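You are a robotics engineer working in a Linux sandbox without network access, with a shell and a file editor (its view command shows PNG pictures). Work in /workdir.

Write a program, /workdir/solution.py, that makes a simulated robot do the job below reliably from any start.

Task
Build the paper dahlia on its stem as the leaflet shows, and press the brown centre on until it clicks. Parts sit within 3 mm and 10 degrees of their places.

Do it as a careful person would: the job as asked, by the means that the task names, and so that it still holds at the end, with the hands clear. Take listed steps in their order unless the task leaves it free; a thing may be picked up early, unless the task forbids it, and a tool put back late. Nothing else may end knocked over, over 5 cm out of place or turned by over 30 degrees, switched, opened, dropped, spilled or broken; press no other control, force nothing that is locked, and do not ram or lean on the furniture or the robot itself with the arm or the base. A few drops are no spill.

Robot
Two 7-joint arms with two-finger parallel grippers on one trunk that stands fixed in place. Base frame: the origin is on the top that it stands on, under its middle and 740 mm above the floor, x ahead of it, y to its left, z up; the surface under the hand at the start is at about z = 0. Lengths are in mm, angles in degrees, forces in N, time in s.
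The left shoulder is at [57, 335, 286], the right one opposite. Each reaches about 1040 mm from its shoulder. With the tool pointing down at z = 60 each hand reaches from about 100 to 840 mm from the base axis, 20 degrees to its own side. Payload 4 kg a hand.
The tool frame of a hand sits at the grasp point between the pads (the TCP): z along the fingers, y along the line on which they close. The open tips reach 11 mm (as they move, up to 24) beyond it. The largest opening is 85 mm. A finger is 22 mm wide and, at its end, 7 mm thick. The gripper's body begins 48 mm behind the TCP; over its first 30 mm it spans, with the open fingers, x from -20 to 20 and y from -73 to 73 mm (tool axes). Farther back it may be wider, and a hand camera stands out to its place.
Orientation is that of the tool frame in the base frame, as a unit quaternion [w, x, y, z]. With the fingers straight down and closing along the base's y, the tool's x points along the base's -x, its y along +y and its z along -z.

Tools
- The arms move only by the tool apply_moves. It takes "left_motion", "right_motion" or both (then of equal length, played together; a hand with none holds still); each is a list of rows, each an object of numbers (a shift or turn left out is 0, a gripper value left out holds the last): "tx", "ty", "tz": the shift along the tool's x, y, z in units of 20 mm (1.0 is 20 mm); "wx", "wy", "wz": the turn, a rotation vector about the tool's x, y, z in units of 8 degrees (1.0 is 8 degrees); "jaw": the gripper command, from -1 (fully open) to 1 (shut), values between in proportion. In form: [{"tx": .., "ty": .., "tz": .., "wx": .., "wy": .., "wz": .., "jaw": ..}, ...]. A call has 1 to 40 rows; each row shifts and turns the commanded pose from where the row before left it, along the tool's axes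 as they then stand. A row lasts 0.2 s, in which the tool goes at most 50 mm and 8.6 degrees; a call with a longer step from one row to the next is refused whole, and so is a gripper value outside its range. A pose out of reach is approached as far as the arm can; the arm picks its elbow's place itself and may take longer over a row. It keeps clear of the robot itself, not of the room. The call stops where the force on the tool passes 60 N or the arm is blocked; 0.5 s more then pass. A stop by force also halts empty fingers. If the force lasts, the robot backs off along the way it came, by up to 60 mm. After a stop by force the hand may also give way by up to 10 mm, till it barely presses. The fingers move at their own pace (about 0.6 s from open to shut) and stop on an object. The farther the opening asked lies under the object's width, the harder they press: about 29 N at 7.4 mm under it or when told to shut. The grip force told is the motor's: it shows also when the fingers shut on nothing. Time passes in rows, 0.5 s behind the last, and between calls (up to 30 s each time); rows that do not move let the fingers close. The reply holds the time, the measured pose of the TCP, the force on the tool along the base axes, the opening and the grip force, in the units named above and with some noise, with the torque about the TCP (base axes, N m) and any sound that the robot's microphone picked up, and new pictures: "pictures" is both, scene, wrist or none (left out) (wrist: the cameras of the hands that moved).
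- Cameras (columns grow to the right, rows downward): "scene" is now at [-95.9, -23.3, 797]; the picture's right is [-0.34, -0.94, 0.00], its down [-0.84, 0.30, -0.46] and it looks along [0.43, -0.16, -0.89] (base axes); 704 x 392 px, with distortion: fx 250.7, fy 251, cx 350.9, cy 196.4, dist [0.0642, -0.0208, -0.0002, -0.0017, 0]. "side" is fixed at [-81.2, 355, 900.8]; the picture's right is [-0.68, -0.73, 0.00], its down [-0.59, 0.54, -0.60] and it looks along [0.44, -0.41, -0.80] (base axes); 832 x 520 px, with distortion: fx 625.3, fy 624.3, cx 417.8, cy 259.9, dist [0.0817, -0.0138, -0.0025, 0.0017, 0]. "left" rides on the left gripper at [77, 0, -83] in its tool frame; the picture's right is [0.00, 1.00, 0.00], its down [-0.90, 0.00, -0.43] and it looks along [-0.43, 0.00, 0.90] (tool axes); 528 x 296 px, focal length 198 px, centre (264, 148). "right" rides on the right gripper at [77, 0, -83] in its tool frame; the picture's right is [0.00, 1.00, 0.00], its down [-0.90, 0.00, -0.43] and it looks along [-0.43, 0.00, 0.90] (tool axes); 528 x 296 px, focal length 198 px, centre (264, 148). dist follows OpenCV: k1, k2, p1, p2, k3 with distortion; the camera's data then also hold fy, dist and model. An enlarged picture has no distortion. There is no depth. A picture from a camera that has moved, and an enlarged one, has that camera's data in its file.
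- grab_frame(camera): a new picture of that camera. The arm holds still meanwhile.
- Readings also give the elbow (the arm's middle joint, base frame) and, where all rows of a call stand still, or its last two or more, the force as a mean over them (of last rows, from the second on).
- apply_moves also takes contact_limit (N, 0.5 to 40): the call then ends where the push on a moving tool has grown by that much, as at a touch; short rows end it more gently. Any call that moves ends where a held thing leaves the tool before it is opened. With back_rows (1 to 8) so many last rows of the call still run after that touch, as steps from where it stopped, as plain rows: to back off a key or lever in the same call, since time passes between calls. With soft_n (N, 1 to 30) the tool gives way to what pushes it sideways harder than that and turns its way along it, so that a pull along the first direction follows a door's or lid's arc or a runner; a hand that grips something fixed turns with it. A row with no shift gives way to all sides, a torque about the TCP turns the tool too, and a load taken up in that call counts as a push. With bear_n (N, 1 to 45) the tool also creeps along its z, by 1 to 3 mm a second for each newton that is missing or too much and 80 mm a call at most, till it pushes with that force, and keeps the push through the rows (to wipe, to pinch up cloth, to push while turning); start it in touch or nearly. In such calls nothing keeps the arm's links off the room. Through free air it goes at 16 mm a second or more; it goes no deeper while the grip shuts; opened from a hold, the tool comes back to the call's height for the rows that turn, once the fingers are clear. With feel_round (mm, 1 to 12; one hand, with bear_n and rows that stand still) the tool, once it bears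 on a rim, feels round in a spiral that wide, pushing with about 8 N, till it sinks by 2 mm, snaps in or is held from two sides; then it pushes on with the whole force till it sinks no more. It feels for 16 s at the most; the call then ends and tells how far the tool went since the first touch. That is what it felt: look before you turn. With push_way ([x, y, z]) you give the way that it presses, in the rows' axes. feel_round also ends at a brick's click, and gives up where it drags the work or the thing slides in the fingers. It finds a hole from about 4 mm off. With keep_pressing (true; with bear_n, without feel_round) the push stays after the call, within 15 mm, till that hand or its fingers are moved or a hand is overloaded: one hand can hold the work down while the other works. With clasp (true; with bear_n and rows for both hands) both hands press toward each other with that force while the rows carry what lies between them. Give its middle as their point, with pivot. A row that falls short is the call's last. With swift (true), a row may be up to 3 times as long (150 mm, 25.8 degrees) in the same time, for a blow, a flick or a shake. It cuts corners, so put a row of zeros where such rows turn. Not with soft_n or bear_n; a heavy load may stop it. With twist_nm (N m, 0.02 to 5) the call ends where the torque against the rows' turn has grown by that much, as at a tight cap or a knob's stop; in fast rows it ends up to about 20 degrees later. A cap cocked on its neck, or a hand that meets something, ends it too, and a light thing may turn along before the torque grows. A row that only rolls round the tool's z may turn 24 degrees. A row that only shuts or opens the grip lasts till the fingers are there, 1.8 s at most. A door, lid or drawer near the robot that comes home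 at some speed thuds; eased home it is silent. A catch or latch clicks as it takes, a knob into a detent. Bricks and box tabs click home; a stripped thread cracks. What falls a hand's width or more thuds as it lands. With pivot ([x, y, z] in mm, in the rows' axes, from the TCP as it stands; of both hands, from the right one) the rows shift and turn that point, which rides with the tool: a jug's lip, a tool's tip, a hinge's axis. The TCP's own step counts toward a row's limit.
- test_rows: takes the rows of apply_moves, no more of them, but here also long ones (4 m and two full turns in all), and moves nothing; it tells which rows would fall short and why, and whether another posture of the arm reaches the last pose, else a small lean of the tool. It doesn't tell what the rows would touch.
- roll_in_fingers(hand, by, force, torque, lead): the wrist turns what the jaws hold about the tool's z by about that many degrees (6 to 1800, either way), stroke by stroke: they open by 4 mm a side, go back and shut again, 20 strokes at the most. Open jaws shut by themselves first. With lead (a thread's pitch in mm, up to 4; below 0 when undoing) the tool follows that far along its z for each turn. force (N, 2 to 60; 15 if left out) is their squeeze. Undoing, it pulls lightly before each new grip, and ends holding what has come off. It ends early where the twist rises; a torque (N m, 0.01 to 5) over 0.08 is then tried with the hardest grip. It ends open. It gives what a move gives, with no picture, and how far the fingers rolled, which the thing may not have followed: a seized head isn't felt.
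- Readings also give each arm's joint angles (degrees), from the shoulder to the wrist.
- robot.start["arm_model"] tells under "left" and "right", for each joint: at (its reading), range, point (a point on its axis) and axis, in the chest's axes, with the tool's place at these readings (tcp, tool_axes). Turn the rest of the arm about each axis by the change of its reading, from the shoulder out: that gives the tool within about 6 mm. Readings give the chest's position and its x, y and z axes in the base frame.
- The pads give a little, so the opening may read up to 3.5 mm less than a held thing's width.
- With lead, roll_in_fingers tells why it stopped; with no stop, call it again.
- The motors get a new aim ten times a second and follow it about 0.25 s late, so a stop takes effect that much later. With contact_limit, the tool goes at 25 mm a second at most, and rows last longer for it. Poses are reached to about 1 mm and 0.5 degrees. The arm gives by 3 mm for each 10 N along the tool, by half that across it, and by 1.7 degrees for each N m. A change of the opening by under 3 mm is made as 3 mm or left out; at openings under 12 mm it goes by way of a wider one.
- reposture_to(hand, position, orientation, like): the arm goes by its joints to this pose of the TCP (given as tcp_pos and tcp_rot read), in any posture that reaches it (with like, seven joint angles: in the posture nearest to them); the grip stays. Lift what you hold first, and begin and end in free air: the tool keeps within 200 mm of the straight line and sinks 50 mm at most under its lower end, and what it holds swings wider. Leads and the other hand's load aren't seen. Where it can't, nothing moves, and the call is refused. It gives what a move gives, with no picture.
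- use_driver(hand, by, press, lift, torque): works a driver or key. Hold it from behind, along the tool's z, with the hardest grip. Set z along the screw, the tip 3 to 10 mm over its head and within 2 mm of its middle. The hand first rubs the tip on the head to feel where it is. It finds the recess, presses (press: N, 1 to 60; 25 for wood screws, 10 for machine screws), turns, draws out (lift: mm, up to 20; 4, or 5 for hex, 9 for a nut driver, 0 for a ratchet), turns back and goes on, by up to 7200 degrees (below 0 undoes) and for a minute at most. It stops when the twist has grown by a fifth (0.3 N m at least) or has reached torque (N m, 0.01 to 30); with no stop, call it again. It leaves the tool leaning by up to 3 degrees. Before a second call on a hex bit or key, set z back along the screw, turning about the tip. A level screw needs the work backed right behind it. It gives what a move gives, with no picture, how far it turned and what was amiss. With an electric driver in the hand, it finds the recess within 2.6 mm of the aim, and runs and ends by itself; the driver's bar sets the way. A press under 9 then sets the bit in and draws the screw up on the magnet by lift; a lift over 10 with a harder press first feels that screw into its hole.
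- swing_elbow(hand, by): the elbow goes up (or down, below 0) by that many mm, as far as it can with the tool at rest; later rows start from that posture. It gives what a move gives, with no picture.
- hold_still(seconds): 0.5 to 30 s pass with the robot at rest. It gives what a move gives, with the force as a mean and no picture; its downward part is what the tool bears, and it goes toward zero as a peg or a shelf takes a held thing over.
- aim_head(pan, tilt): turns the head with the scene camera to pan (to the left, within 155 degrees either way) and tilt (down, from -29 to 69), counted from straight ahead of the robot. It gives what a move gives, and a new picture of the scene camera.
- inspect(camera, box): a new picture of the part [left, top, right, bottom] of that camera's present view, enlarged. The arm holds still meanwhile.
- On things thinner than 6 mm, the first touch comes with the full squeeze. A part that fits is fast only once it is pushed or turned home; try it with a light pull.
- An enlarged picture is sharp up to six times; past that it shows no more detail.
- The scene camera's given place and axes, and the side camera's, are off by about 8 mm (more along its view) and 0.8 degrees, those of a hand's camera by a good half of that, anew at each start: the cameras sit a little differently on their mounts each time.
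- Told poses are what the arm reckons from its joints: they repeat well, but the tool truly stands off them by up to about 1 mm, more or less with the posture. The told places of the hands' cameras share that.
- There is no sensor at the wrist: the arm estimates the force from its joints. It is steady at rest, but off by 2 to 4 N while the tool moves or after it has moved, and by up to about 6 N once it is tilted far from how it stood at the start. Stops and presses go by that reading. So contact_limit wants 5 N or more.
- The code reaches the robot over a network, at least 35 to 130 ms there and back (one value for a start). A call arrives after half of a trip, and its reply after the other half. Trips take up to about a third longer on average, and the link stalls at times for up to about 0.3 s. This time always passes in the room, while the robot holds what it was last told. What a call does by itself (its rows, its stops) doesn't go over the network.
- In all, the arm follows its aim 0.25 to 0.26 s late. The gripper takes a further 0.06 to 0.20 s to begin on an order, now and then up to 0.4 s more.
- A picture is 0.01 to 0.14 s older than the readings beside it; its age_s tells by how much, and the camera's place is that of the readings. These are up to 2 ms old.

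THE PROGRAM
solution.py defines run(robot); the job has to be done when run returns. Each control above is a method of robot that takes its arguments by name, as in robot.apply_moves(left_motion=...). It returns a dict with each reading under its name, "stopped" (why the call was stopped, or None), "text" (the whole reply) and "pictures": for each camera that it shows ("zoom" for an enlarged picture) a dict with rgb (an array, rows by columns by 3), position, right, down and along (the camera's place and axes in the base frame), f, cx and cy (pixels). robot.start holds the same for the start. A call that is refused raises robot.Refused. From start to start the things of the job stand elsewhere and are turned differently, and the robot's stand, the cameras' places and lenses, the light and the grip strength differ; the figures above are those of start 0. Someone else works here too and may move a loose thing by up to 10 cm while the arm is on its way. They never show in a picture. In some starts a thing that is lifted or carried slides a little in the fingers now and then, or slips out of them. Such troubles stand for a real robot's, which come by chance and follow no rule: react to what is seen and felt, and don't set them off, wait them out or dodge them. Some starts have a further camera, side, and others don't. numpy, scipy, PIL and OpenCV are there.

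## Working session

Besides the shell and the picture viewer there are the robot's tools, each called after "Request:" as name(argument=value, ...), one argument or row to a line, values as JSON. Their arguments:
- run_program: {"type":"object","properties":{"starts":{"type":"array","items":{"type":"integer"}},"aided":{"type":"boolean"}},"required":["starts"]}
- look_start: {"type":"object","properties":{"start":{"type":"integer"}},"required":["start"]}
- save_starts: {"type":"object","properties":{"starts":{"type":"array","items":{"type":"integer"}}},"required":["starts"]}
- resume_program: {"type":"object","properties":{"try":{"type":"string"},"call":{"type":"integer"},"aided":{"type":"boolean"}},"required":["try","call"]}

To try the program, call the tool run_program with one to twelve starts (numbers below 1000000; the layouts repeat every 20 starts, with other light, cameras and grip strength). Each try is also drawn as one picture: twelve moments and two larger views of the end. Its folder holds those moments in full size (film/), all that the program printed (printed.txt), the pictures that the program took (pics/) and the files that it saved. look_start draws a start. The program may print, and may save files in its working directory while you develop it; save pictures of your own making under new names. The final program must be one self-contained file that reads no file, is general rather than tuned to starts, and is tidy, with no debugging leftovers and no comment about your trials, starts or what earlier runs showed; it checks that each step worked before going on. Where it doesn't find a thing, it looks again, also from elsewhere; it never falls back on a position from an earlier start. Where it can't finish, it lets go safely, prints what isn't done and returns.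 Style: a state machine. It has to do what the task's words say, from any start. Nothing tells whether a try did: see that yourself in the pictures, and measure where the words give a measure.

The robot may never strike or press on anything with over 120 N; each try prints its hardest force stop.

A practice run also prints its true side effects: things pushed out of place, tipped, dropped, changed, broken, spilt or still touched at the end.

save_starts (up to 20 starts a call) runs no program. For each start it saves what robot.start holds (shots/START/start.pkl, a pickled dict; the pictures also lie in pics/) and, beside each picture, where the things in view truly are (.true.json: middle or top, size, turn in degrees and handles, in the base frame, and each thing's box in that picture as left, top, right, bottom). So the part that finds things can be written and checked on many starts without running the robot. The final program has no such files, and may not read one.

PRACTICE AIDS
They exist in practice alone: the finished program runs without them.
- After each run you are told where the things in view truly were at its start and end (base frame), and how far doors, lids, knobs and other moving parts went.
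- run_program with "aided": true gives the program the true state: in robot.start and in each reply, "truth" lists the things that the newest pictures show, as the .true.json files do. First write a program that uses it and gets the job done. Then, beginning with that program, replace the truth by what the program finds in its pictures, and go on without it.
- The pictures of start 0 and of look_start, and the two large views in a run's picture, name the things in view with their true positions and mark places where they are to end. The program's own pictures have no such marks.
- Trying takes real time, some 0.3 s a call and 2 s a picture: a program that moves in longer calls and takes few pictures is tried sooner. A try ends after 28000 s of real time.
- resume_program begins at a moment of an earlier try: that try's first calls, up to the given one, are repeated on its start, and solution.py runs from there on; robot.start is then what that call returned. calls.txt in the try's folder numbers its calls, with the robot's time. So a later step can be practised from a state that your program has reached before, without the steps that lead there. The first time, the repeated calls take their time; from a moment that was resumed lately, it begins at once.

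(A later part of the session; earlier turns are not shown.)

```bash
cd /workdir && ls runs/011_start26 | head -30; wc -l runs/011_start*/printed.txt; cat runs/011_start26/printed.txt | cut -c1-220 | head -230
```

```text
calls.txt
d001_examine_calyx.jpg
d002_examine_calyx.jpg
d003_grasp_calyx.jpg
d004_grasp_core.jpg
d005_lift_calyx.jpg
d006_lift_calyx.jpg
d007_lift_core.jpg
d008_align_calyx.jpg
d009_align_calyx.jpg
d010_align_core.jpg
d011_align_calyx.jpg
d012_align_calyx.jpg
d013_align_core.jpg
d014_seat_calyx.jpg
d015_seat_calyx.jpg
d016_seat_core.jpg
d017_verify_calyx.jpg
d018_seat_calyx.jpg
d019_seat_calyx.jpg
d020_seat_core.jpg
d021_seat_calyx.jpg
d022_seat_calyx.jpg
d023_seat_core.jpg
d024_verify_calyx.jpg
d025_seat_calyx.jpg
d026_seat_calyx.jpg
d027_seat_core.jpg
d028_seat_calyx.jpg
d029_seat_calyx.jpg
   322 runs/011_start26/printed.txt
   146 runs/011_start31/printed.txt
   344 runs/011_start37/printed.txt
   310 runs/011_start38/printed.txt
  1122 total
[survey] calyx #0 t=0 left
   mat at[348.6 -35.1   9. ] lean[0. 0.] yaw -89.8 [371.2 151.9] stand [305.5 -33.7   9. ] leaflet at[530.3 -92.4   0. ] lean[0. 0.] yaw 0.8 214.0
[calibrate] calyx #4 t=7.4 left
   mount [-3.37, 1.83, -2.31, -0.26, 0.03, -0.25] stand [314.89, -22.82, 9.0] from [311.5 -19.7   9. ] share 0.86
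   mount [-2.93, 2.51, 0.18, -0.25, -0.12, 0.33] stand [315.01, -25.98, 9.0] from [312.9 -20.8   9. ] share 0.86
[find] calyx #53 t=63.3 right
[examine] calyx #56 t=69.8 right
   refine d001 at[ 264.3 -188.1    7.2] lean[-0.7  0. ] yaw -172.2 overlap 0.94  TRUE c[265.0, -187.0, 14.0] yaw -172.0 tilt 0 z[9.0, 19.0]
[grasp] calyx #62 t=78.9 right
   choose left at[ 264.3 -187.8   35.2] lean[-0.7  0. ] yaw 82.8 wind 151 slack 162 skew 0 6.3s
   refine d003 at[ 264.8 -188.1   10.6] lean[-1.5 -0.7] yaw -172.2 overlap 0.76  TRUE c[265.0, -187.0, 14.0] yaw -172.0 tilt 0 z[9.0, 19.0]
   sharpen d004 [ 0.6  2.3 -0.4] share 0.89 rel at[  1.    0.2 -68.9] lean[-0.5  0.7] yaw 105.0 w 24.9
   feel [  0.5  -0.6 -36.8] left 0.7 [ 265.3 -184.4   46.9]
   feel [ 0.1 -0.2 -8. ] left -1.1 [ 265.1 -185.1   37.1]
[lift] calyx #80 t=107.4 left
   refine d005 at[ 265.1 -183.8  197.4] lean[-2.1 -0.1] yaw -171.7 overlap 0.83  TRUE c[265.0, -187.0, 205.0] yaw -171.0 tilt 0 z[200.0, 210.0]
   refine d006 at[ 264.7 -183.1  196.2] lean[-1.6  1. ] yaw -171.0 overlap 0.84  TRUE c[265.0, -187.0, 205.0] yaw -171.0 tilt 0 z[200.0, 210.0]
   sharpen d007 [ 0.4 -0.3  1.1] share 0.56 rel at[  2.5   0.5 -31.3] lean[2.2 0.2] yaw 106.3 w 19.1
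[align] calyx #86 t=113.0 left
   refine d008 at[314.  -23.3 170.1] lean[-0.2 -1.7] yaw 149.4 overlap 0.73  TRUE c[312.0, -26.0, 177.0] yaw 150.0 tilt 2 z[170.0, 185.0]
   refine d009 at[314.1 -23.4 170.4] lean[-0.5 -2.3] yaw 149.1 overlap 0.72  TRUE c[312.0, -26.0, 177.0] yaw 150.0 tilt 2 z[170.0, 185.0]
   sharpen d010 [-0.9 -0.4  1.6] share 0.52 rel at[  1.2   1.2 -29.7] lean[ 1.2 -1.2] yaw 105.5 w 19.1
   refine d011 at[315.6 -22.4 168.8] lean[-1. -0.] yaw 150.4 overlap 0.73  TRUE c[314.0, -25.0, 176.0] yaw 151.0 tilt 0 z[171.0, 181.0]
   refine d012 at[315.6 -22.6 169. ] lean[-1.  0.] yaw 150.3 overlap 0.73  TRUE c[314.0, -25.0, 176.0] yaw 151.0 tilt 0 z[171.0, 181.0]
   sharpen d013 [-0.3 -0.5  1. ] share 0.65 rel at[  1.3   0.9 -29.9] lean[ 0.9 -0.6] yaw 105.8 w 19.1
[thread] calyx #102 t=125.7 left
   feel [ -0.  -0. -73.] left -0.0 [314.4 -23.5 126.9]
[seat] calyx #103 t=133.9 left
   refine d014 at[316.6 -24.7  96.1] lean[-4.  -5.4] yaw 152.1 overlap 0.68  TRUE c[313.0, -25.0, 102.0] yaw 157.0 tilt 1 z[96.0, 109.0]
   refine d015 at[317.3 -24.6  94.3] lean[-3.7 -8. ] yaw 152.1 overlap 0.71  TRUE c[313.0, -25.0, 102.0] yaw 157.0 tilt 1 z[96.0, 109.0]
   sharpen d016 [-0.1  0.7 -0.4] share 0.42 rel at[  2.9  -1.8 -32.3] lean[-6.6 -3.9] yaw 107.4 w 18.3
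   feel [-0. -0. -1.] left 0.6 [313.8 -23.6 125.8]
[verify] calyx #110 t=141.2 left
   refine d017 at[315.5 -22.5  91.2] lean[-1.2 -0.2] yaw -83.1 overlap 0.89  TRUE c[314.0, -25.0, 99.0] yaw 157.0 tilt 0 z[94.0, 104.0]
[regrip] calyx #114 t=144.6 left
     #122 t=156.7 stopped=stopped in row 16 (left hand): the force on the tool changed by as much as was asked; the commanded pose now lies on the row's line, as far along as t heard=None [315.6, -22.6, 122.2] [1.0, 0.3,
   feel [ -0.  -0. -30.] left 2.7 [314.8 -22.8 121.7]
[thread] calyx #126 t=161.0 left
   feel [0.  0.  5.8] left 0.1 [315.  -23.2 127.5]
[seat] calyx #127 t=162.2 left
   refine d018 at[316.4 -21.7  95.9] lean[-1.4 -1.1] yaw -83.9 overlap 0.70  TRUE c[314.0, -25.0, 105.0] yaw 157.0 tilt 1 z[99.0, 111.0]
   refine d019 at[317.9 -23.   95. ] lean[-3.1 -5.6] yaw -86.7 overlap 0.70  TRUE c[314.0, -25.0, 105.0] yaw 157.0 tilt 1 z[99.0, 111.0]
   sharpen d020 [0.4 0.3 0. ] share 0.48 rel at[  2.6  -1.9 -32.5] lean[-6.  -1.6] yaw -132.3 w 18.3
   refine d021 at[318.4 -22.7  95.2] lean[-3.  -6.8] yaw -90.3 overlap 0.68  TRUE c[314.0, -25.0, 106.0] yaw 154.0 tilt 2 z[100.0, 112.0]
   refine d022 at[319.1 -22.1  91.2] lean[ -5.8 -12.7] yaw -91.5 overlap 0.68  TRUE c[314.0, -25.0, 106.0] yaw 154.0 tilt 2 z[100.0, 112.0]
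   sharpen d023 [-0.5 -0.4 -0.2] share 0.56 rel at[  3.2  -1.7 -37.8] lean[-12.6  -5.5] yaw -134.0 w 18.3
   feel [0. 0. 2.] left 1.4 [315.  -23.2 129.4]
[verify] calyx #139 t=172.0 left
   refine d024 at[314.7 -23.   92.6] lean[-2.  1.] yaw -83.8 overlap 0.89  TRUE c[314.0, -25.0, 99.0] yaw 156.0 tilt 0 z[94.0, 104.0]
[regrip] calyx #143 t=175.5 left
     #151 t=187.7 stopped=stopped in row 16 (left hand): the force on the tool changed by as much as was asked; the commanded pose now lies on the row's line, as far along as t heard=None [314.5, -23.3, 122.1] [0.4, 0.6,
   feel [ -0.  -0. -30.] left 1.6 [314.5 -23.3 122.1]
[thread] calyx #153 t=189.6 left
   feel [0.  0.  1.5] left 0.4 [314.9 -23.4 126.3]
[seat] calyx #154 t=190.4 left
   refine d025 at[315.6 -22.6  95.7] lean[-1.6  0.2] yaw -84.2 overlap 0.72  TRUE c[314.0, -25.0, 103.0] yaw 157.0 tilt 2 z[97.0, 110.0]
   refine d026 at[316.8 -23.6  95.6] lean[-4.3 -3.2] yaw -85.9 overlap 0.72  TRUE c[314.0, -25.0, 103.0] yaw 157.0 tilt 2 z[97.0, 110.0]
   sharpen d027 [ 0.1  0.4 -0.1] share 0.44 rel at[  1.5  -1.4 -30.7] lean[-5.5  0.9] yaw -131.8 w 18.3
   refine d028 at[318.  -23.2  94.6] lean[-3.9 -5.7] yaw -91.2 overlap 0.71  TRUE c[314.0, -25.0, 104.0] yaw 153.0 tilt 2 z[97.0, 110.0]
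   refine d029 at[318.8 -22.4  90.5] lean[ -5.6 -11.6] yaw -92.3 overlap 0.72  TRUE c[314.0, -25.0, 104.0] yaw 153.0 tilt 2 z[97.0, 110.0]
   sharpen d030 [ 0.2  0.3 -0.2] share 0.51 rel at[  3.8  -1.9 -36.3] lean[-12.  -5.] yaw -134.1 w 18.3
   refine d031 at[318.7 -21.6  89.7] lean[ -3.7 -11. ] yaw -89.5 overlap 0.71  TRUE c[314.0, -25.0, 103.0] yaw 156.0 tilt 2 z[97.0, 110.0]
   refine d032 at[318.6 -21.7  89.8] lean[ -4.9 -10.5] yaw -89.3 overlap 0.71  TRUE c[314.0, -25.0, 103.0] yaw 156.0 tilt 2 z[97.0, 110.0]
   sharpen d033 [0.2 0.3 0.1] share 0.57 rel at[  4.2  -1.4 -36.6] lean[-10.4  -5.4] yaw -133.8 w 18.3
   feel [0.  0.  3.2] left 0.4 [315.2 -23.1 129.3]
[verify] calyx #171 t=203.7 left
   refine d034 at[315.5 -22.2  91.4] lean[-0.5  0.3] yaw -83.8 overlap 0.89  TRUE c[315.0, -25.0, 99.0] yaw 156.0 tilt 0 z[94.0, 104.0]
[regrip] calyx #175 t=207.4 left
   feel [ -0.  -0. -30.] left 2.5 [316.1 -22.3 121.9]
[thread] calyx #181 t=218.3 left
   feel [0.  0.  5.5] left -0.1 [315.7 -22.3 127.6]
[seat] calyx #182 t=219.4 left
   refine d035 at[315.9 -21.4  97. ] lean[-1.3 -0.4] yaw -84.2 overlap 0.70  TRUE c[314.0, -24.0, 105.0] yaw 157.0 tilt 1 z[98.0, 111.0]
   refine d036 at[317.5 -22.3  95.5] lean[-3.7 -6.8] yaw -87.1 overlap 0.70  TRUE c[314.0, -24.0, 105.0] yaw 157.0 tilt 1 z[98.0, 111.0]
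   sharpen d037 [0.3 1.3 0.1] share 0.56 rel at[  2.1  -0.6 -31.9] lean[-7.3 -1.5] yaw -133.0 w 18.8
   refine d038 at[317.8 -22.5  94.3] lean[ -6.5 -10.1] yaw -90.6 overlap 0.71  TRUE c[314.0, -25.0, 105.0] yaw 154.0 tilt 1 z[98.0, 111.0]
   refine d039 at[318.2 -22.1  91.6] lean[ -7.7 -14.1] yaw -91.7 overlap 0.70  TRUE c[314.0, -25.0, 105.0] yaw 154.0 tilt 1 z[98.0, 111.0]
   sharpen d040 [0.1 0.6 0.4] share 0.39 rel at[  1.7  -1.1 -32.9] lean[-11.7  -2.4] yaw -133.7 w 18.8
   feel [-0.  -0.  -1.6] left 1.0 [315.8 -22.2 126.9]
[verify] calyx #194 t=229.3 left
   refine d041 at[315.1 -22.6  92.1] lean[-2.   0.7] yaw -83.6 overlap 0.89  TRUE c[314.0, -25.0, 99.0] yaw 156.0 tilt 0 z[94.0, 104.0]
[regrip] calyx #198 t=232.9 left
   feel [ -0.  -0. -30.] left 1.5 [314.6 -23.  121.6]
[thread] calyx #204 t=243.8 left
   feel [0.  0.  4.1] left -0.4 [314.9 -23.1 127.1]
[seat] calyx #205 t=244.9 left
   refine d042 at[315.7 -22.3  97.1] lean[-2.  -0.3] yaw -83.5 overlap 0.70  TRUE c[314.0, -24.0, 104.0] yaw 158.0 tilt 0 z[99.0, 109.0]
   refine d043 at[317.3 -22.7  95.6] lean[-1.1 -6.4] yaw -86.5 overlap 0.70  TRUE c[314.0, -24.0, 104.0] yaw 158.0 tilt 0 z[99.0, 109.0]
   sharpen d044 [-0.2  0.1  0.2] share 0.49 rel at[  2.1  -1.2 -31.2] lean[-5.4 -4. ] yaw -132.2 w 18.3
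   refine d045 at[318.3 -22.9  94.9] lean[-0.8 -6.6] yaw -90.3 overlap 0.69  TRUE c[314.0, -24.0, 104.0] yaw 155.0 tilt 0 z[99.0, 110.0]
   refine d046 at[318.7 -22.9  91.6] lean[ -6.3 -11.6] yaw -91.1 overlap 0.70  TRUE c[314.0, -24.0, 104.0] yaw 155.0 tilt 0 z[99.0, 110.0]
   sharpen d047 [ 0.1 -0.2 -0.1] share 0.61 rel at[  2.9  -2.7 -35.8] lean[-12.4  -4.5] yaw -133.6 w 18.3
   feel [0.  0.  1.5] left 0.6 [314.8 -23.2 128.2]
[verify] calyx #217 t=255.0 left
   refine d048 at[314.9 -22.   92. ] lean[-1.2 -0.2] yaw -85.1 overlap 0.89  TRUE c[314.0, -25.0, 99.0] yaw 155.0 tilt 0 z[94.0, 104.0]
[find] largest petal ring #221 t=258.6 left
[examine] largest petal ring #224 t=263.8 left
   refine d049 at[414.2 157.9   6.9] lean[-0.2  0.2] yaw 12.9 overlap 0.98  TRUE c[415.0, 152.0, 16.0] yaw -90.0 tilt 0 z[9.0, 22.0]
[grasp] largest petal ring #230 t=273.5 left
   choose left at[414.4 157.9  35. ] lean[-0.2  0.2] yaw 117.9 wind 144 slack 152 skew 0 1.1s
   refine d051 at[414.3 157.7   7.5] lean[-0.2  0.5] yaw 12.9 overlap 0.97  TRUE c[415.0, 152.0, 16.0] yaw -90.0 tilt 0 z[9.0, 22.0]
   sharpen d052 [-0.3 -0.5  1.4] share 0.89 rel at[ -0.5  -0.3 -70.3] lean[-0.1 -0.3] yaw -105.0 w 24.9
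   feel [ -0.5  -0.6 -37.2] left -1.1 [414.7 157.6  43.9]
   feel [-0.1  0.  -8. ] left 0.3 [414.6 157.4  37.5]
[lift] largest petal ring #247 t=296.5 left
   refine d053 at[412.5 158.1 199.5] lean[ 1.2 -0.9] yaw 15.3 overlap 0.81  TRUE c[416.0, 152.0, 207.0] yaw -83.0 tilt 0 z[200.0, 215.0]
   refine d054 at[414.1 157.7 199.8] lean[0.3 0.6] yaw 19.6 overlap 0.94  TRUE c[416.0, 152.0, 207.0] yaw -83.0 tilt 0 z[200.0, 215.0]
   sharpen d055 [ 0.5 -0.1  0.5] share 0.78 rel at[  0.4  -0.3 -29.1] lean[ 0.1 -0.6] yaw -98.3 w 18.3
[align] largest petal ring #253 t=302.2 left
   refine d056 at[313.  -22.4 169.7] lean[-0.6  0.5] yaw -38.4 overlap 0.73  TRUE c[311.0, -26.0, 176.0] yaw -141.0 tilt 0 z[169.0, 183.0]
   refine d057 at[313.  -22.4 169.8] lean[-0.6  0.4] yaw -38.4 overlap 0.73  TRUE c[311.0, -26.0, 176.0] yaw -141.0 tilt 0 z[169.0, 183.0]
   sharpen d058 [-0.  -0.2  0.3] share 0.79 rel at[ -0.3   0.7 -28.4] lean[0.2 0.1] yaw -98.5 w 18.3
   refine d059 at[314.9 -21.8 169.4] lean[-0.2 -0.1] yaw -38.0 overlap 0.75  TRUE c[312.0, -26.0, 176.0] yaw -141.0 tilt 1 z[168.0, 184.0]
   refine d060 at[314.9 -21.8 169.4] lean[-0.2 -0.1] yaw -37.9 overlap 0.75  TRUE c[312.0, -26.0, 176.0] yaw -141.0 tilt 1 z[168.0, 184.0]
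   sharpen d061 [-0.1 -0.2  0.5] share 0.74 rel at[ -0.3   0.8 -28.2] lean[-0.   0.2] yaw -98.5 w 18.3
   refine d062 at[314.9 -22.3 169.5] lean[ 0.4 -0.1] yaw -38.5 overlap 0.72  TRUE c[313.0, -26.0, 176.0] yaw -141.0 tilt 1 z[168.0, 184.0]
   refine d063 at[314.9 -22.3 169.6] lean[ 0.4 -0.1] yaw -38.5 overlap 0.72  TRUE c[313.0, -26.0, 176.0] yaw -141.0 tilt 1 z[168.0, 184.0]
   sharpen d064 [-0.1 -0.3  0.4] share 0.72 rel at[ -0.1   0.9 -28.5] lean[0.2 0.1] yaw -98.5 w 18.3
[thread] largest petal ring #279 t=323.1 left
   feel [ -0.   -0.  -62.9] left -1.0 [315.2 -23.1 134.5]
[seat] largest petal ring #280 t=330.2 left
   refine d065 at[314.8 -22.3 106. ] lean[ 0.5 -0.1] yaw -38.5 overlap 0.68  TRUE c[312.0, -27.0, 113.0] yaw -141.0 tilt 1 z[104.0, 121.0]
   refine d066 at[314.7 -22.3 106. ] lean[ 0.5 -0. ] yaw -38.5 overlap 0.68  TRUE c[312.0, -27.0, 113.0] yaw -141.0 tilt 1 z[104.0, 121.0]
   sharpen d067 [-0.1 -0.1  0. ] share 0.65 rel at[ -0.    0.7 -28.6] lean[0. 0.] yaw -98.5 w 18.3
   feel [-0. -0. -3.] left 1.2 [315.3 -23.5 132.8]
[verify] largest petal ring #287 t=336.7 left
   refine d068 at[314.6 -22.7 103.2] lean[-0.7  0.6] yaw -90.0 overlap 0.97  TRUE c[313.0, -27.0, 111.0] yaw -141.0 tilt 0 z[104.0, 117.0]
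[find] large petal ring #291 t=340.9 left
[examine] large petal ring #294 t=345.4 left
   refine d069 at[ 454.9 -207.2    7.1] lean[ 0.2 -1.1] yaw 12.2 overlap 0.98  TRUE c[455.0, -208.0, 20.0] yaw -91.0 tilt 0 z[9.0, 31.0]
[grasp] large petal ring #300 t=352.9 right
   choose right at[ 454.4 -207.3   36. ] lean[ 0.2 -1.1] yaw -137.8 wind 156 slack 164 skew 0 1.2s
   refine d071 at[ 455.  -207.3    8.5] lean[ 0.4 -1.1] yaw 12.2 overlap 0.98  TRUE c[455.0, -208.0, 20.0] yaw -91.0 tilt 0 z[9.0, 31.0]
   sharpen d072 [-0.1  0.5  1. ] share 0.83 rel at[ -0.7   0.9 -71.3] lean[ 0.1 -0.1] yaw 150.1 w 24.4
   feel [  0.3  -0.  -36.9] left 0.5 [ 454.8 -206.5   46.9]
   feel [ 0.1  0.  -8. ] left 0.1 [ 455.  -207.6   38.7]
[lift] large petal ring #317 t=374.5 right
   refine d073 at[ 454.2 -209.3  199.4] lean[ 0.1 -0.4] yaw 11.6 overlap 0.97  TRUE c[455.0, -210.0, 211.0] yaw -91.0 tilt 0 z[200.0, 222.0]
   sharpen d074 [0.4 0.5 0.3] share 0.72 rel at[  0.9   0.6 -29.7] lean[-0.3 -0.5] yaw 149.0 w 20.0
[align] large petal ring #323 t=380.2 right
   refine d075 at[314.8 -26.  170.4] lean[ 0.  -0.5] yaw 115.7 overlap 0.97  TRUE c[316.0, -24.0, 181.0] yaw 13.0 tilt 0 z[170.0, 193.0]
   sharpen d076 [-0.4  0.2 -0.2] share 0.74 rel at[  0.1  -0.5 -29.5] lean[-0.3 -0.9] yaw 149.0 w 20.0
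   refine d077 at[315.4 -26.3 170.8] lean[0.1 0.1] yaw 115.7 overlap 0.97  TRUE c[317.0, -24.0, 182.0] yaw 13.0 tilt 0 z[170.0, 193.0]
   sharpen d078 [-0.4  0.2 -0.1] share 0.77 rel at[  0.2  -0.5 -29.5] lean[-0.1 -0.8] yaw 148.9 w 20.0
[thread] large petal ring #343 t=397.5 right
   feel [ -0.   -0.  -53.7] left -0.8 [314.8 -25.5 145.7]
[seat] large petal ring #344 t=403.6 right
   refine d079 at[313.6 -25.4 117.3] lean[0.1 1.1] yaw 115.7 overlap 0.91  TRUE c[316.0, -24.0, 127.0] yaw 13.0 tilt 0 z[116.0, 139.0]
   sharpen d080 [ 0.1 -0.2 -0.4] share 0.63 rel at[ -0.4  -1.  -28.8] lean[-0.6 -0. ] yaw 149.0 w 20.0
     #349 t=407.2 stopped=stopped in row 2 (right hand): the force on the tool changed by as much as was asked; the commanded pose now lies on the row's line, as far along as t heard=None [314.9, -25.3, 143.5] [-1.0, 0.0
   feel [-0.  -0.  -3.9] left 1.7 [314.9 -25.3 143.5]
[verify] large petal ring #351 t=409.9 right
   refine d081 at[313.7 -24.7 115.6] lean[0.3 1.3] yaw -89.5 overlap 0.94  TRUE c[317.0, -24.0, 125.0] yaw 13.0 tilt 0 z[114.0, 136.0]
[find] medium petal ring #355 t=413.8 right
[examine] medium petal ring #358 t=418.0 right
   refine d082 at[245.7 320.8   7.8] lean[-0.9 -0.1] yaw 161.9 overlap 0.99  TRUE c[246.0, 319.0, 24.0] yaw -18.0 tilt 0 z[9.0, 39.0]
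[grasp] medium petal ring #364 t=425.1 left
   choose right at[245.6 321.3  37.3] lean[-0.9 -0.1] yaw -78.1 wind 152 slack 34 skew 0 2.6s
   refine d084 at[245.8 319.9  10.7] lean[-1. -0.] yaw 162.0 overlap 0.91  TRUE c[246.0, 319.0, 24.0] yaw -18.0 tilt 0 z[9.0, 39.0]
   sharpen d085 [ 0.2 -1.8 -1.5] share 0.96 rel at[  1.5  -0.6 -72.9] lean[0.2 0.4] yaw -119.7 w 24.9
   feel [ -0.2  -0.7 -37.2] left -0.8 [245.7 318.6  45.9]
   feel [-0.  -0.1 -8. ] left 0.1 [245.1 318.6  38.8]
[lift] medium petal ring #380 t=448.7 right
   refine d086 at[245.3 316.9 199.2] lean[-0.8  0.3] yaw 161.9 overlap 0.95  TRUE c[245.0, 319.0, 215.0] yaw -18.0 tilt 1 z[199.0, 230.0]
   sharpen d087 [-0.1  0.7  0.1] share 0.81 rel at[  0.4  -0.1 -30. ] lean[-0.1  0.4] yaw -120.3 w 19.1
[align] medium petal ring #386 t=454.3 right
   refine d088 at[314.7 -27.  170.2] lean[-0.   0.2] yaw -150.2 overlap 0.91  TRUE c[314.0, -25.0, 186.0] yaw 30.0 tilt 1 z[170.0, 201.0]
   sharpen d089 [-0.4  0.7 -0.1] share 0.70 rel at[  0.3  -0.9 -29.9] lean[-0.4  0.5] yaw -120.4 w 19.1
   refine d090 at[315.9 -27.2 170.9] lean[-0.6 -0.7] yaw -149.8 overlap 0.87  TRUE c[315.0, -25.0, 186.0] yaw 31.0 tilt 1 z[171.0, 201.0]
   refine d091 at[316.6 -28.  171.3] lean[-1.6 -2.3] yaw -150.0 overlap 0.87  TRUE c[315.0, -25.0, 186.0] yaw 31.0 tilt 1 z[171.0, 201.0]
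   sharpen d092 [-0.5  1.1 -0.6] share 0.70 rel at[  0.3  -0.6 -30.3] lean[-0.5 -0.4] yaw -120.5 w 19.1
[thread] medium petal ring #402 t=468.2 right
   feel [ -0.   -0.  -43.3] left -0.7 [315.1 -25.2 156.6]
[seat] medium petal ring #403 t=473.3 right
   refine d093 at[315.4 -26.3 126.3] lean[0.3 0.1] yaw -149.4 overlap 0.90  TRUE c[315.0, -24.0, 142.0] yaw 31.0 tilt 1 z[127.0, 158.0]
   sharpen d094 [-0.2  0.6 -0.1] share 0.64 rel at[  0.2  -0.8 -30.7] lean[-0.2  0.5] yaw -120.1 w 19.1
   feel [-0.  -0.  -3.2] left -0.1 [314.9 -24.9 153.6]
[verify] medium petal ring #410 t=479.9 right
   refine d095 at[314.9 -26.3 121.8] lean[-0.8  0.1] yaw -89.3 overlap 0.97  TRUE c[314.0, -24.0, 139.0] yaw 31.0 tilt 0 z[124.0, 153.0]
[find] small petal ring #414 t=483.7 right
[examine] small petal ring #417 t=488.7 right
   refine d096 at[232.5 117.2   6.9] lean[-0.4  0.3] yaw -34.3 overlap 0.96  TRUE c[233.0, 115.0, 25.0] yaw -34.0 tilt 0 z[9.0, 41.0]
[grasp] small petal ring #423 t=497.6 left
   choose right at[232.7 117.3  36.4] lean[-0.4  0.3] yaw -79.3 wind 148 slack 233 skew 0 6.2s
   refine d098 at[232.7 117.    8.2] lean[0.2 0.6] yaw -34.5 overlap 0.71  TRUE c[233.0, 115.0, 25.0] yaw -34.0 tilt 0 z[9.0, 41.0]
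   sharpen d099 [-0.7 -0.   0.3] share 0.34 rel at[ -0.    0.8 -72.7] lean[-0.   0.5] yaw 44.8 w 25.2
   feel [ -0.7   0.4 -37.2] left -0.9 [232.7 116.7  44.7]
     #444 t=528.1 stopped=stopped in row 5 (right hand): the force on the tool changed by as much as was asked; the commanded pose now lies on the row's line, as far along as t heard=None [232.9, 117.0, 40.0] [-1.1, -0.3
     #446 t=530.8 stopped=stopped in row 4 (right hand): the force on the tool changed by as much as was asked; the commanded pose now lies on the row's line, as far along as t heard=None [232.9, 116.8, 40.0] [-0.8, 1.3,
   feel [-0.1  0.  -8. ] left 2.5 [232.9 116.8  40. ]
[lift] small petal ring #447 t=532.0 right
   refine d100 at[232.2 114.9 198.4] lean[0.8 0.2] yaw -34.3 overlap 0.73  TRUE c[232.0, 116.0, 216.0] yaw -35.0 tilt 2 z[198.0, 234.0]
   refine d101 at[236.5 115.3 195. ] lean[  9.6 -13. ] yaw -28.0 overlap 0.71  TRUE c[232.0, 116.0, 216.0] yaw -35.0 tilt 2 z[198.0, 234.0]
   sharpen d102 [ 0.  -0.5  2.3] share 0.68 rel at[  2.5  -0.1 -30.1] lean[ 0.4 -0.2] yaw 45.3 w 20.0
[align] small petal ring #453 t=537.6 right
   refine d103 at[315.3 -26.4 167.1] lean[-0.3 -1.6] yaw -29.5 overlap 0.75  TRUE c[315.0, -24.0, 185.0] yaw -30.0 tilt 2 z[167.0, 203.0]
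   refine d104 at[319.3 -27.2 164.7] lean[  5.3 -15.3] yaw -22.8 overlap 0.76  TRUE c[315.0, -24.0, 185.0] yaw -30.0 tilt 2 z[167.0, 203.0]
   sharpen d105 [-0.5 -0.4 -0.1] share 0.39 rel at[  5.3   3.2 -35.1] lean[16.6  0.8] yaw 52.3 w 20.0
   refine d106 at[315.  -25.7 170.4] lean[-2.7  4.5] yaw -31.5 overlap 0.80  TRUE c[317.0, -21.0, 191.0] yaw -38.0 tilt 16 z[159.0, 222.0]
   refine d107 at[312.7 -26.3 171.2] lean[-7.  14.9] yaw -36.7 overlap 0.89  TRUE c[317.0, -21.0, 191.0] yaw -38.0 tilt 16 z[159.0, 222.0]
   sharpen d108 [0.1 0.3 1.3] share 0.74 rel at[  5.2   0.5 -33.4] lean[ 0.9 -4.4] yaw 44.8 w 20.0
   refine d109 at[313.9 -26.3 169.2] lean[ 0.5 -0. ] yaw -29.3 overlap 0.73  TRUE c[314.0, -24.0, 189.0] yaw -30.0 tilt 2 z[170.0, 208.0]
   refine d110 at[317.4 -27.  166.8] lean[  6.9 -13.2] yaw -23.7 overlap 0.73  TRUE c[314.0, -24.0, 189.0] yaw -30.0 tilt 2 z[170.0, 208.0]
   sharpen d111 [-0.   0.  -0.1] share 0.41 rel at[  7.2   3.  -36.6] lean[15.4 -1.1] yaw 51.7 w 20.0
   refine d112 at[315.3 -25.4 171.2] lean[-2.5  3.8] yaw -31.2 overlap 0.80  TRUE c[317.0, -20.0, 193.0] yaw -37.0 tilt 15 z[162.0, 223.0]
   refine d113 at[313.1 -25.3 172.5] lean[-6.  14.1] yaw -36.5 overlap 0.89  TRUE c[317.0, -20.0, 193.0] yaw -37.0 tilt 15 z[162.0, 223.0]
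   sharpen d114 [0.  0.3 1.4] share 0.69 rel at[  5.7   0.4 -33.6] lean[ 0.7 -5. ] yaw 44.6 w 20.0
   refine d115 at[314.  -25.4 169.7] lean[1.5 0.6] yaw -28.8 overlap 0.75  TRUE c[314.0, -23.0, 189.0] yaw -29.0 tilt 3 z[170.0, 209.0]
   refine d116 at[318.1 -27.  165.9] lean[  7.7 -14.3] yaw -22.6 overlap 0.75  TRUE c[314.0, -23.0, 189.0] yaw -29.0 tilt 3 z[170.0, 209.0]
   sharpen d117 [-0.   0.  -0.3] share 0.39 rel at[  7.9   2.9 -37.8] lean[16.7 -1.5] yaw 52.5 w 20.0
small petal ring, align: it does not come to rest over the pin
[recover] small petal ring #491 t=567.8 right
[align] small petal ring #492 t=569.2 right
   refine d118 at[314.2 -25.7 170.2] lean[-3.4  0.6] yaw 29.2 overlap 0.74  TRUE c[311.0, -20.0, 193.0] yaw 22.0 tilt 16 z[162.0, 225.0]
   refine d119 at[311.  -24.2 175.1] lean[-11.   4.] yaw 25.6 overlap 0.81  TRUE c[311.0, -20.0, 193.0] yaw 22.0 tilt 16 z[162.0, 225.0]
   sharpen d120 [ 0.3 -1.3  0.8] share 0.69 rel at[  3.7   0.1 -32.6] lean[ 4.7 -2. ] yaw 47.6 w 20.0
   refine d121 at[314.5 -26.3 170.2] lean[-1.1 -0.4] yaw 29.3 overlap 0.65  TRUE c[313.0, -24.0, 189.0] yaw 28.0 tilt 4 z[168.0, 209.0]
   refine d122 at[313.3 -26.6 169.9] lean[-1.3  2.4] yaw 27.8 overlap 0.63  TRUE c[313.0, -24.0, 189.0] yaw 28.0 tilt 4 z[168.0, 209.0]
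   sharpen d123 [-0.1 -0.3  0.3] share 0.73 rel at[  3.9   0.  -32.6] lean[ 3.8 -3.2] yaw 46.6 w 20.0
   refine d124 at[315.4 -26.6 170.4] lean[-2.7  0.9] yaw 28.7 overlap 0.66  TRUE c[315.0, -24.0, 189.0] yaw 29.0 tilt 3 z[169.0, 208.0]
   refine d125 at[315.4 -26.7 170.7] lean[-3.1  0.9] yaw 28.4 overlap 0.66  TRUE c[315.0, -24.0, 189.0] yaw 29.0 tilt 3 z[169.0, 208.0]
   sharpen d126 [-0.1  0.3  0.3] share 0.65 rel at[  3.7  -0.3 -31.8] lean[ 0.7 -3.4] yaw 44.8 w 20.0
   refine d127 at[314.6 -25.9 169.9] lean[ 0.5 -0.6] yaw 31.1 overlap 0.69  TRUE c[313.0, -25.0, 187.0] yaw 30.0 tilt 1 z[170.0, 205.0]
   refine d128 at[314.9 -26.3 169.2] lean[-0.4 -0.8] yaw 30.7 overlap 0.69  TRUE c[313.0, -25.0, 187.0] yaw 30.0 tilt 1 z[170.0, 205.0]
   sharpen d129 [-0.   0.1  0.3] share 0.60 rel at[  3.9  -0.5 -32.4] lean[ 0.7 -3.8] yaw 45.4 w 20.0
[thread] small petal ring #526 t=596.2 right
   feel [ -0.   -0.  -32.5] left 0.1 [313.4 -24.8 169.7]
[seat] small petal ring #527 t=600.3 right
   refine d130 at[314.6 -26.3 137.4] lean[-0.3  0.1] yaw 30.5 overlap 0.68  TRUE c[314.0, -25.0, 155.0] yaw 30.0 tilt 1 z[138.0, 172.0]
   refine d131 at[315.6 -26.  135.5] lean[ 1.2 -0.4] yaw 31.3 overlap 0.67  TRUE c[314.0, -25.0, 155.0] yaw 30.0 tilt 1 z[138.0, 172.0]
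```

```bash
cd /workdir && cat mont.py; cd runs/011_start26; ls d003* d011* d017* d056* d098* d103* d154* d166*; python3 ../../mont.py /tmp/m.png 3 0.8 0 d003* d011* d017* d056* d065* d098* d103* d154* d166*
```

```text
import sys,cv2,numpy as np
# mont.py out cols scale flip files...
out,cols,sc,flip=sys.argv[1],int(sys.argv[2]),float(sys.argv[3]),int(sys.argv[4])
ims=[]
for f in sys.argv[5:]:
    im=cv2.imread(f)
    if flip==1: im=im[::-1,::-1].copy()
    if flip==2: im=im[:,max(0,im.shape[1]//2-im.shape[0]//2):im.shape[1]//2+im.shape[0]//2].copy()
    im=cv2.resize(im,None,fx=sc,fy=sc,interpolation=cv2.INTER_CUBIC if sc>1 else cv2.INTER_AREA)
    cv2.putText(im,f.split('/')[-1][:-4],(3,14),0,0.5,(0,255,255),1); ims.append(im)
H=max(i.shape[0] for i in ims);W=max(i.shape[1] for i in ims)
ims=[cv2.copyMakeBorder(i,0,H-i.shape[0],0,W-i.shape[1],0) for i in ims]
while len(ims)%cols: ims.append(np.zeros_like(ims[0]))
cv2.imwrite(out,np.vstack([np.hstack(ims[i:i+cols]) for i in range(0,len(ims),cols)]))
d003_grasp_calyx.jpg
d011_align_calyx.jpg
d017_verify_calyx.jpg
d056_align_largest.jpg
d098_grasp_small.jpg
d103_align_small.jpg
d154_grasp_stamen.jpg
d166_grasp_stamen.jpg
```

View /tmp/m.png

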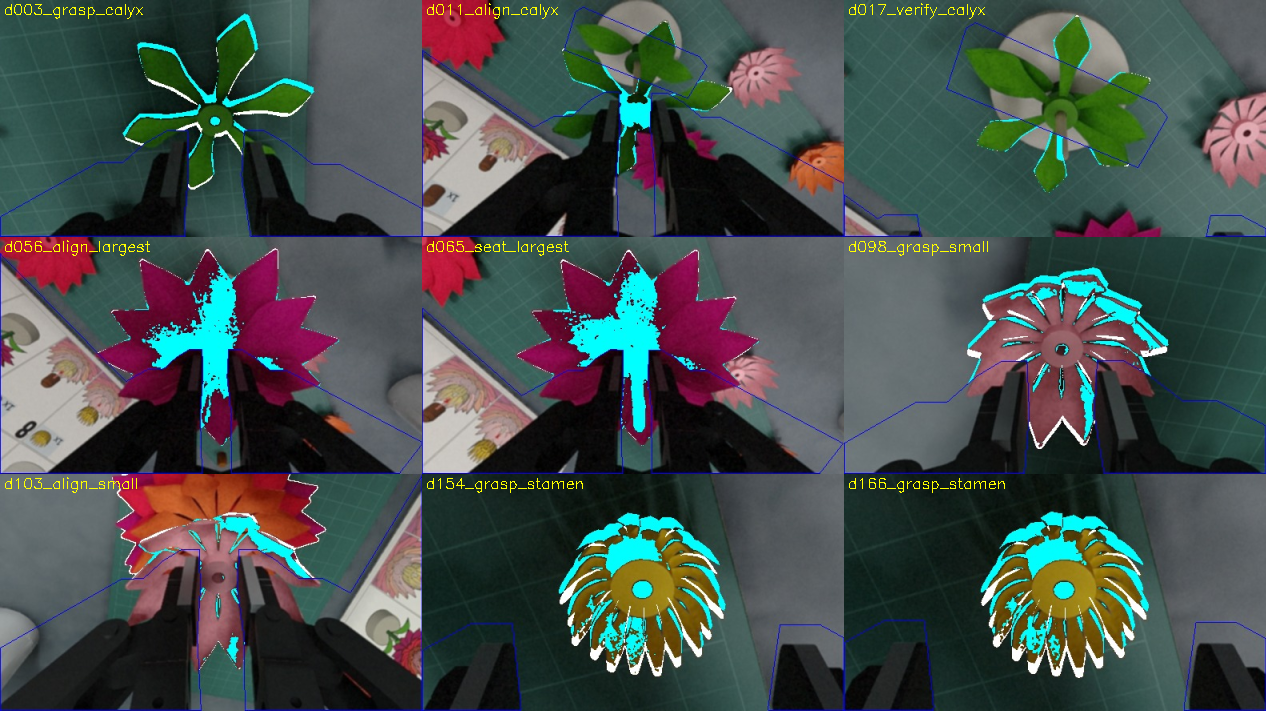

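```bash
cd /workdir/runs/011_start26; ls pics | head -50; ls pics | wc -l; sed -n 1,12p calls.txt | cut -c1-200; grep -n inspect calls.txt | sed -n 1,5p | cut -c1-200; sed -n 230,330p printed.txt | cut -c1-200
```

```text
000_left.json
000_left.png
000_right.json
000_right.png
000_scene.json
000_scene.png
000_side.json
000_side.png
004_scene.json
004_scene.png
005_zoom.json
005_zoom.png
009_zoom.json
009_zoom.png
012_zoom.json
012_zoom.png
016_zoom.json
016_zoom.png
019_zoom.json
019_zoom.png
023_zoom.json
023_zoom.png
026_zoom.json
026_zoom.png
030_zoom.json
030_zoom.png
033_zoom.json
033_zoom.png
038_zoom.json
038_zoom.png
042_zoom.json
042_zoom.png
045_zoom.json
045_zoom.png
049_zoom.json
049_zoom.png
052_zoom.json
052_zoom.png
056_zoom.json
056_zoom.png
059_zoom.json
059_zoom.png
063_zoom.json
063_zoom.png
066_scene.json
066_scene.png
067_zoom.json
067_zoom.png
070_zoom.json
070_zoom.png
380
1 3.1 s apply_moves
2 6.2 s apply_moves
3 7.4 s aim_head
4 7.5 s inspect
5 11.5 s apply_moves
6 12.6 s hold_still
7 12.7 s inspect
8 13.9 s apply_moves
9 14.9 s hold_still
10 15.0 s inspect
11 16.8 s apply_moves
12 17.9 s hold_still
4:4 7.5 s inspect
7:7 12.7 s inspect
10:10 15.0 s inspect
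13:13 18.0 s inspect
16:16 20.9 s inspect
   refine d131 at[315.6 -26.  135.5] lean[ 1.2 -0.4] yaw 31.3 overlap 0.67  TRUE c[314.0, -25.0, 155.0] yaw 30.0 tilt 1 z[138.0, 172.0]
   sharpen d132 [0.1 0.1 0.5] share 0.73 rel at[  3.2  -0.6 -31.7] lean[ 0.5 -3. ] yaw 45.2 w 20.0
   feel [-0.  -0.  -4.9] left 0.0 [313.1 -24.5 164.9]
[verify] small petal ring #534 t=607.3 right
   refine d133 at[314.4 -25.9 132.1] lean[-0.4 -0.3] yaw -87.6 overlap 0.91  TRUE c[314.0, -24.0, 150.0] yaw 32.0 tilt 0 z[134.0, 166.0]
[find] stamen ring #538 t=611.5 right
[examine] stamen ring #541 t=616.5 right
   refine d134 at[ 239.3 -318.1    7.1] lean[-0.3  0.8] yaw 12.2 overlap 0.94  TRUE c[240.0, -317.0, 21.0] yaw -132.0 tilt 0 z[9.0, 33.0]
[grasp] stamen ring #547 t=624.3 right
   choose left at[ 239.7 -318.    40.3] lean[-0.3  0.8] yaw 72.2 wind 146 slack 43 skew 0 3.3s
   refine d136 at[ 239.2 -317.7    8.6] lean[0.2 1.6] yaw 11.8 overlap 0.63  TRUE c[240.0, -317.0, 21.0] yaw -132.0 tilt 0 z[9.0, 33.0]
stamen ring, grasp: it has moved
[recover] stamen ring #553 t=635.9 left
[find] stamen ring #554 t=637.9 left
[examine] stamen ring #557 t=644.4 left
   refine d137 at[ 239.6 -317.9    8.7] lean[ 0.7 -0. ] yaw 12.4 overlap 0.94  TRUE c[240.0, -317.0, 21.0] yaw -132.0 tilt 0 z[9.0, 33.0]
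[grasp] stamen ring #563 t=651.5 right
   choose left at[ 239.5 -318.3   41.9] lean[ 0.7 -0. ] yaw 72.4 wind 147 slack 39 skew 0 3.7s
   refine d139 at[ 239.6 -317.6   10. ] lean[0.6 0.3] yaw 12.1 overlap 0.60  TRUE c[240.0, -317.0, 21.0] yaw -132.0 tilt 0 z[9.0, 33.0]
stamen ring, grasp: it has moved
[recover] stamen ring #568 t=662.3 left
[find] stamen ring #569 t=664.3 left
[examine] stamen ring #572 t=671.9 left
   refine d140 at[ 239.5 -318.1    6.8] lean[-0.1 -0.2] yaw 12.1 overlap 0.94  TRUE c[240.0, -317.0, 21.0] yaw -132.0 tilt 0 z[9.0, 33.0]
[grasp] stamen ring #578 t=679.2 right
   choose left at[ 239.3 -318.    40. ] lean[-0.1 -0.2] yaw 72.1 wind 147 slack 44 skew 0 4.5s
   refine d142 at[ 239.4 -317.8    8. ] lean[-0.3  0.4] yaw 11.9 overlap 0.56  TRUE c[240.0, -317.0, 21.0] yaw -132.0 tilt 0 z[9.0, 33.0]
stamen ring, grasp: it has moved
[recover] stamen ring #583 t=690.4 left
[find] stamen ring #584 t=692.3 left
[examine] stamen ring #587 t=699.5 left
   refine d143 at[ 239.5 -318.1    6.3] lean[-0.6 -0.3] yaw 12.3 overlap 0.94  TRUE c[240.0, -317.0, 21.0] yaw -132.0 tilt 0 z[9.0, 33.0]
[grasp] stamen ring #593 t=706.8 right
   choose left at[ 239.3 -317.8   39.5] lean[-0.6 -0.3] yaw 72.3 wind 147 slack 47 skew 0 3.9s
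   refine d145 at[ 239.5 -317.7    7.6] lean[ 0.1 -0. ] yaw 12.2 overlap 0.57  TRUE c[240.0, -317.0, 21.0] yaw -132.0 tilt 0 z[9.0, 33.0]
stamen ring, grasp: it has moved
[recover] stamen ring #598 t=718.1 left
[find] stamen ring #599 t=720.0 left
[examine] stamen ring #602 t=727.2 left
   refine d146 at[ 239.5 -317.9    8. ] lean[ 0.6 -0.2] yaw 12.1 overlap 0.95  TRUE c[240.0, -317.0, 21.0] yaw -132.0 tilt 0 z[9.0, 33.0]
[grasp] stamen ring #608 t=734.8 right
   choose left at[ 239.4 -318.2   41.2] lean[ 0.6 -0.2] yaw 72.1 wind 147 slack 40 skew 0 4.0s
   refine d148 at[ 239.3 -317.6    9.3] lean[0.6 0.7] yaw 11.9 overlap 0.58  TRUE c[240.0, -317.0, 21.0] yaw -132.0 tilt 0 z[9.0, 33.0]
stamen ring, grasp: it has moved
[recover] stamen ring #613 t=745.3 left
[find] stamen ring #614 t=747.2 left
[examine] stamen ring #617 t=754.0 left
   refine d149 at[ 239.5 -318.7    7.1] lean[-1.   0.2] yaw 12.3 overlap 0.94  TRUE c[240.0, -317.0, 21.0] yaw -132.0 tilt 0 z[9.0, 33.0]
[grasp] stamen ring #623 t=761.4 right
   choose left at[ 239.6 -318.1   40.3] lean[-1.   0.2] yaw 72.3 wind 146 slack 48 skew 0 3.3s
   refine d151 at[ 239.5 -318.1    8.6] lean[-0.3  0.5] yaw 12.1 overlap 0.62  TRUE c[240.0, -317.0, 21.0] yaw -132.0 tilt 0 z[9.0, 33.0]
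stamen ring, grasp: it has moved
[recover] stamen ring #628 t=772.6 left
[find] stamen ring #629 t=774.8 left
[examine] stamen ring #632 t=782.0 left
   refine d152 at[ 239.5 -318.5    7. ] lean[-0.9 -0.1] yaw 12.5 overlap 0.94  TRUE c[240.0, -317.0, 21.0] yaw -132.0 tilt 0 z[9.0, 33.0]
[grasp] stamen ring #638 t=790.8 right
   choose left at[ 239.5 -318.    40.2] lean[-0.9 -0.1] yaw 72.5 wind 147 slack 48 skew 0 2.0s
   refine d154 at[ 239.6 -318.1    8.3] lean[-0.5  0. ] yaw 12.2 overlap 0.60  TRUE c[240.0, -317.0, 21.0] yaw -132.0 tilt 0 z[9.0, 33.0]
stamen ring, grasp: it has moved
[recover] stamen ring #643 t=801.2 left
[find] stamen ring #644 t=803.9 left
[examine] stamen ring #647 t=810.5 left
   refine d155 at[ 239.5 -318.3    7.5] lean[-0.5  0.1] yaw 12.3 overlap 0.94  TRUE c[240.0, -317.0, 21.0] yaw -132.0 tilt 0 z[9.0, 33.0]
[grasp] stamen ring #653 t=817.7 right
   choose left at[ 239.6 -318.1   40.7] lean[-0.5  0.1] yaw 72.3 wind 147 slack 45 skew 0 3.6s
   refine d157 at[ 239.4 -317.7    9.1] lean[0.5 0.7] yaw 12.1 overlap 0.62  TRUE c[240.0, -317.0, 21.0] yaw -132.0 tilt 0 z[9.0, 33.0]
stamen ring, grasp: it has moved
[recover] stamen ring #658 t=827.9 left
[find] stamen ring #659 t=829.9 left
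[examine] stamen ring #662 t=836.6 left
   refine d158 at[ 239.4 -317.9    8.5] lean[0.9 0.3] yaw 12.5 overlap 0.94  TRUE c[240.0, -317.0, 21.0] yaw -132.0 tilt 0 z[9.0, 33.0]
[grasp] stamen ring #668 t=844.7 right
   choose left at[ 239.6 -318.4   41.7] lean[0.9 0.3] yaw 72.5 wind 147 slack 37 skew 0 3.2s
   refine d160 at[ 239.4 -317.7    9.5] lean[0.6 0.6] yaw 12.1 overlap 0.58  TRUE c[240.0, -317.0, 21.0] yaw -132.0 tilt 0 z[9.0, 33.0]
stamen ring, grasp: it has moved
[recover] stamen ring #673 t=855.2 left
[find] stamen ring #674 t=857.1 left
[examine] stamen ring #677 t=864.6 left
   refine d161 at[ 239.4 -318.3    7.2] lean[-0.2  0.5] yaw 12.2 overlap 0.94  TRUE c[240.0, -317.0, 21.0] yaw -132.0 tilt 0 z[9.0, 33.0]
[grasp] stamen ring #683 t=872.0 right
   choose left at[ 239.7 -318.1   40.4] lean[-0.2  0.5] yaw 72.2 wind 146 slack 43 skew 0 3.3s
   refine d163 at[ 239.3 -317.8    8.7] lean[0.5 1. ] yaw 12.0 overlap 0.62  TRUE c[240.0, -317.0, 21.0] yaw -132.0 tilt 0 z[9.0, 33.0]
stamen ring, grasp: it has moved
[recover] stamen ring #688 t=882.6 left
[find] stamen ring #689 t=885.3 left
[examine] stamen ring #692 t=891.9 left
   refine d164 at[ 239.4 -318.4    6.7] lean[-0.4  0. ] yaw 12.1 overlap 0.94  TRUE c[240.0, -317.0, 21.0] yaw -132.0 tilt 0 z[9.0, 33.0]
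[grasp] stamen ring #698 t=899.0 right
   choose left at[ 239.4 -318.1   39.9] lean[-0.4  0. ] yaw 72.1 wind 146 slack 45 skew 0 3.0s
   refine d166 at[ 239.4 -317.9    8.1] lean[0.1 0.5] yaw 11.8 overlap 0.60  TRUE c[240.0, -317.0, 21.0] yaw -132.0 tilt 0 z[9.0, 33.0]
stamen ring, grasp: it has moved
Not done: stamen ring, brown centre
```

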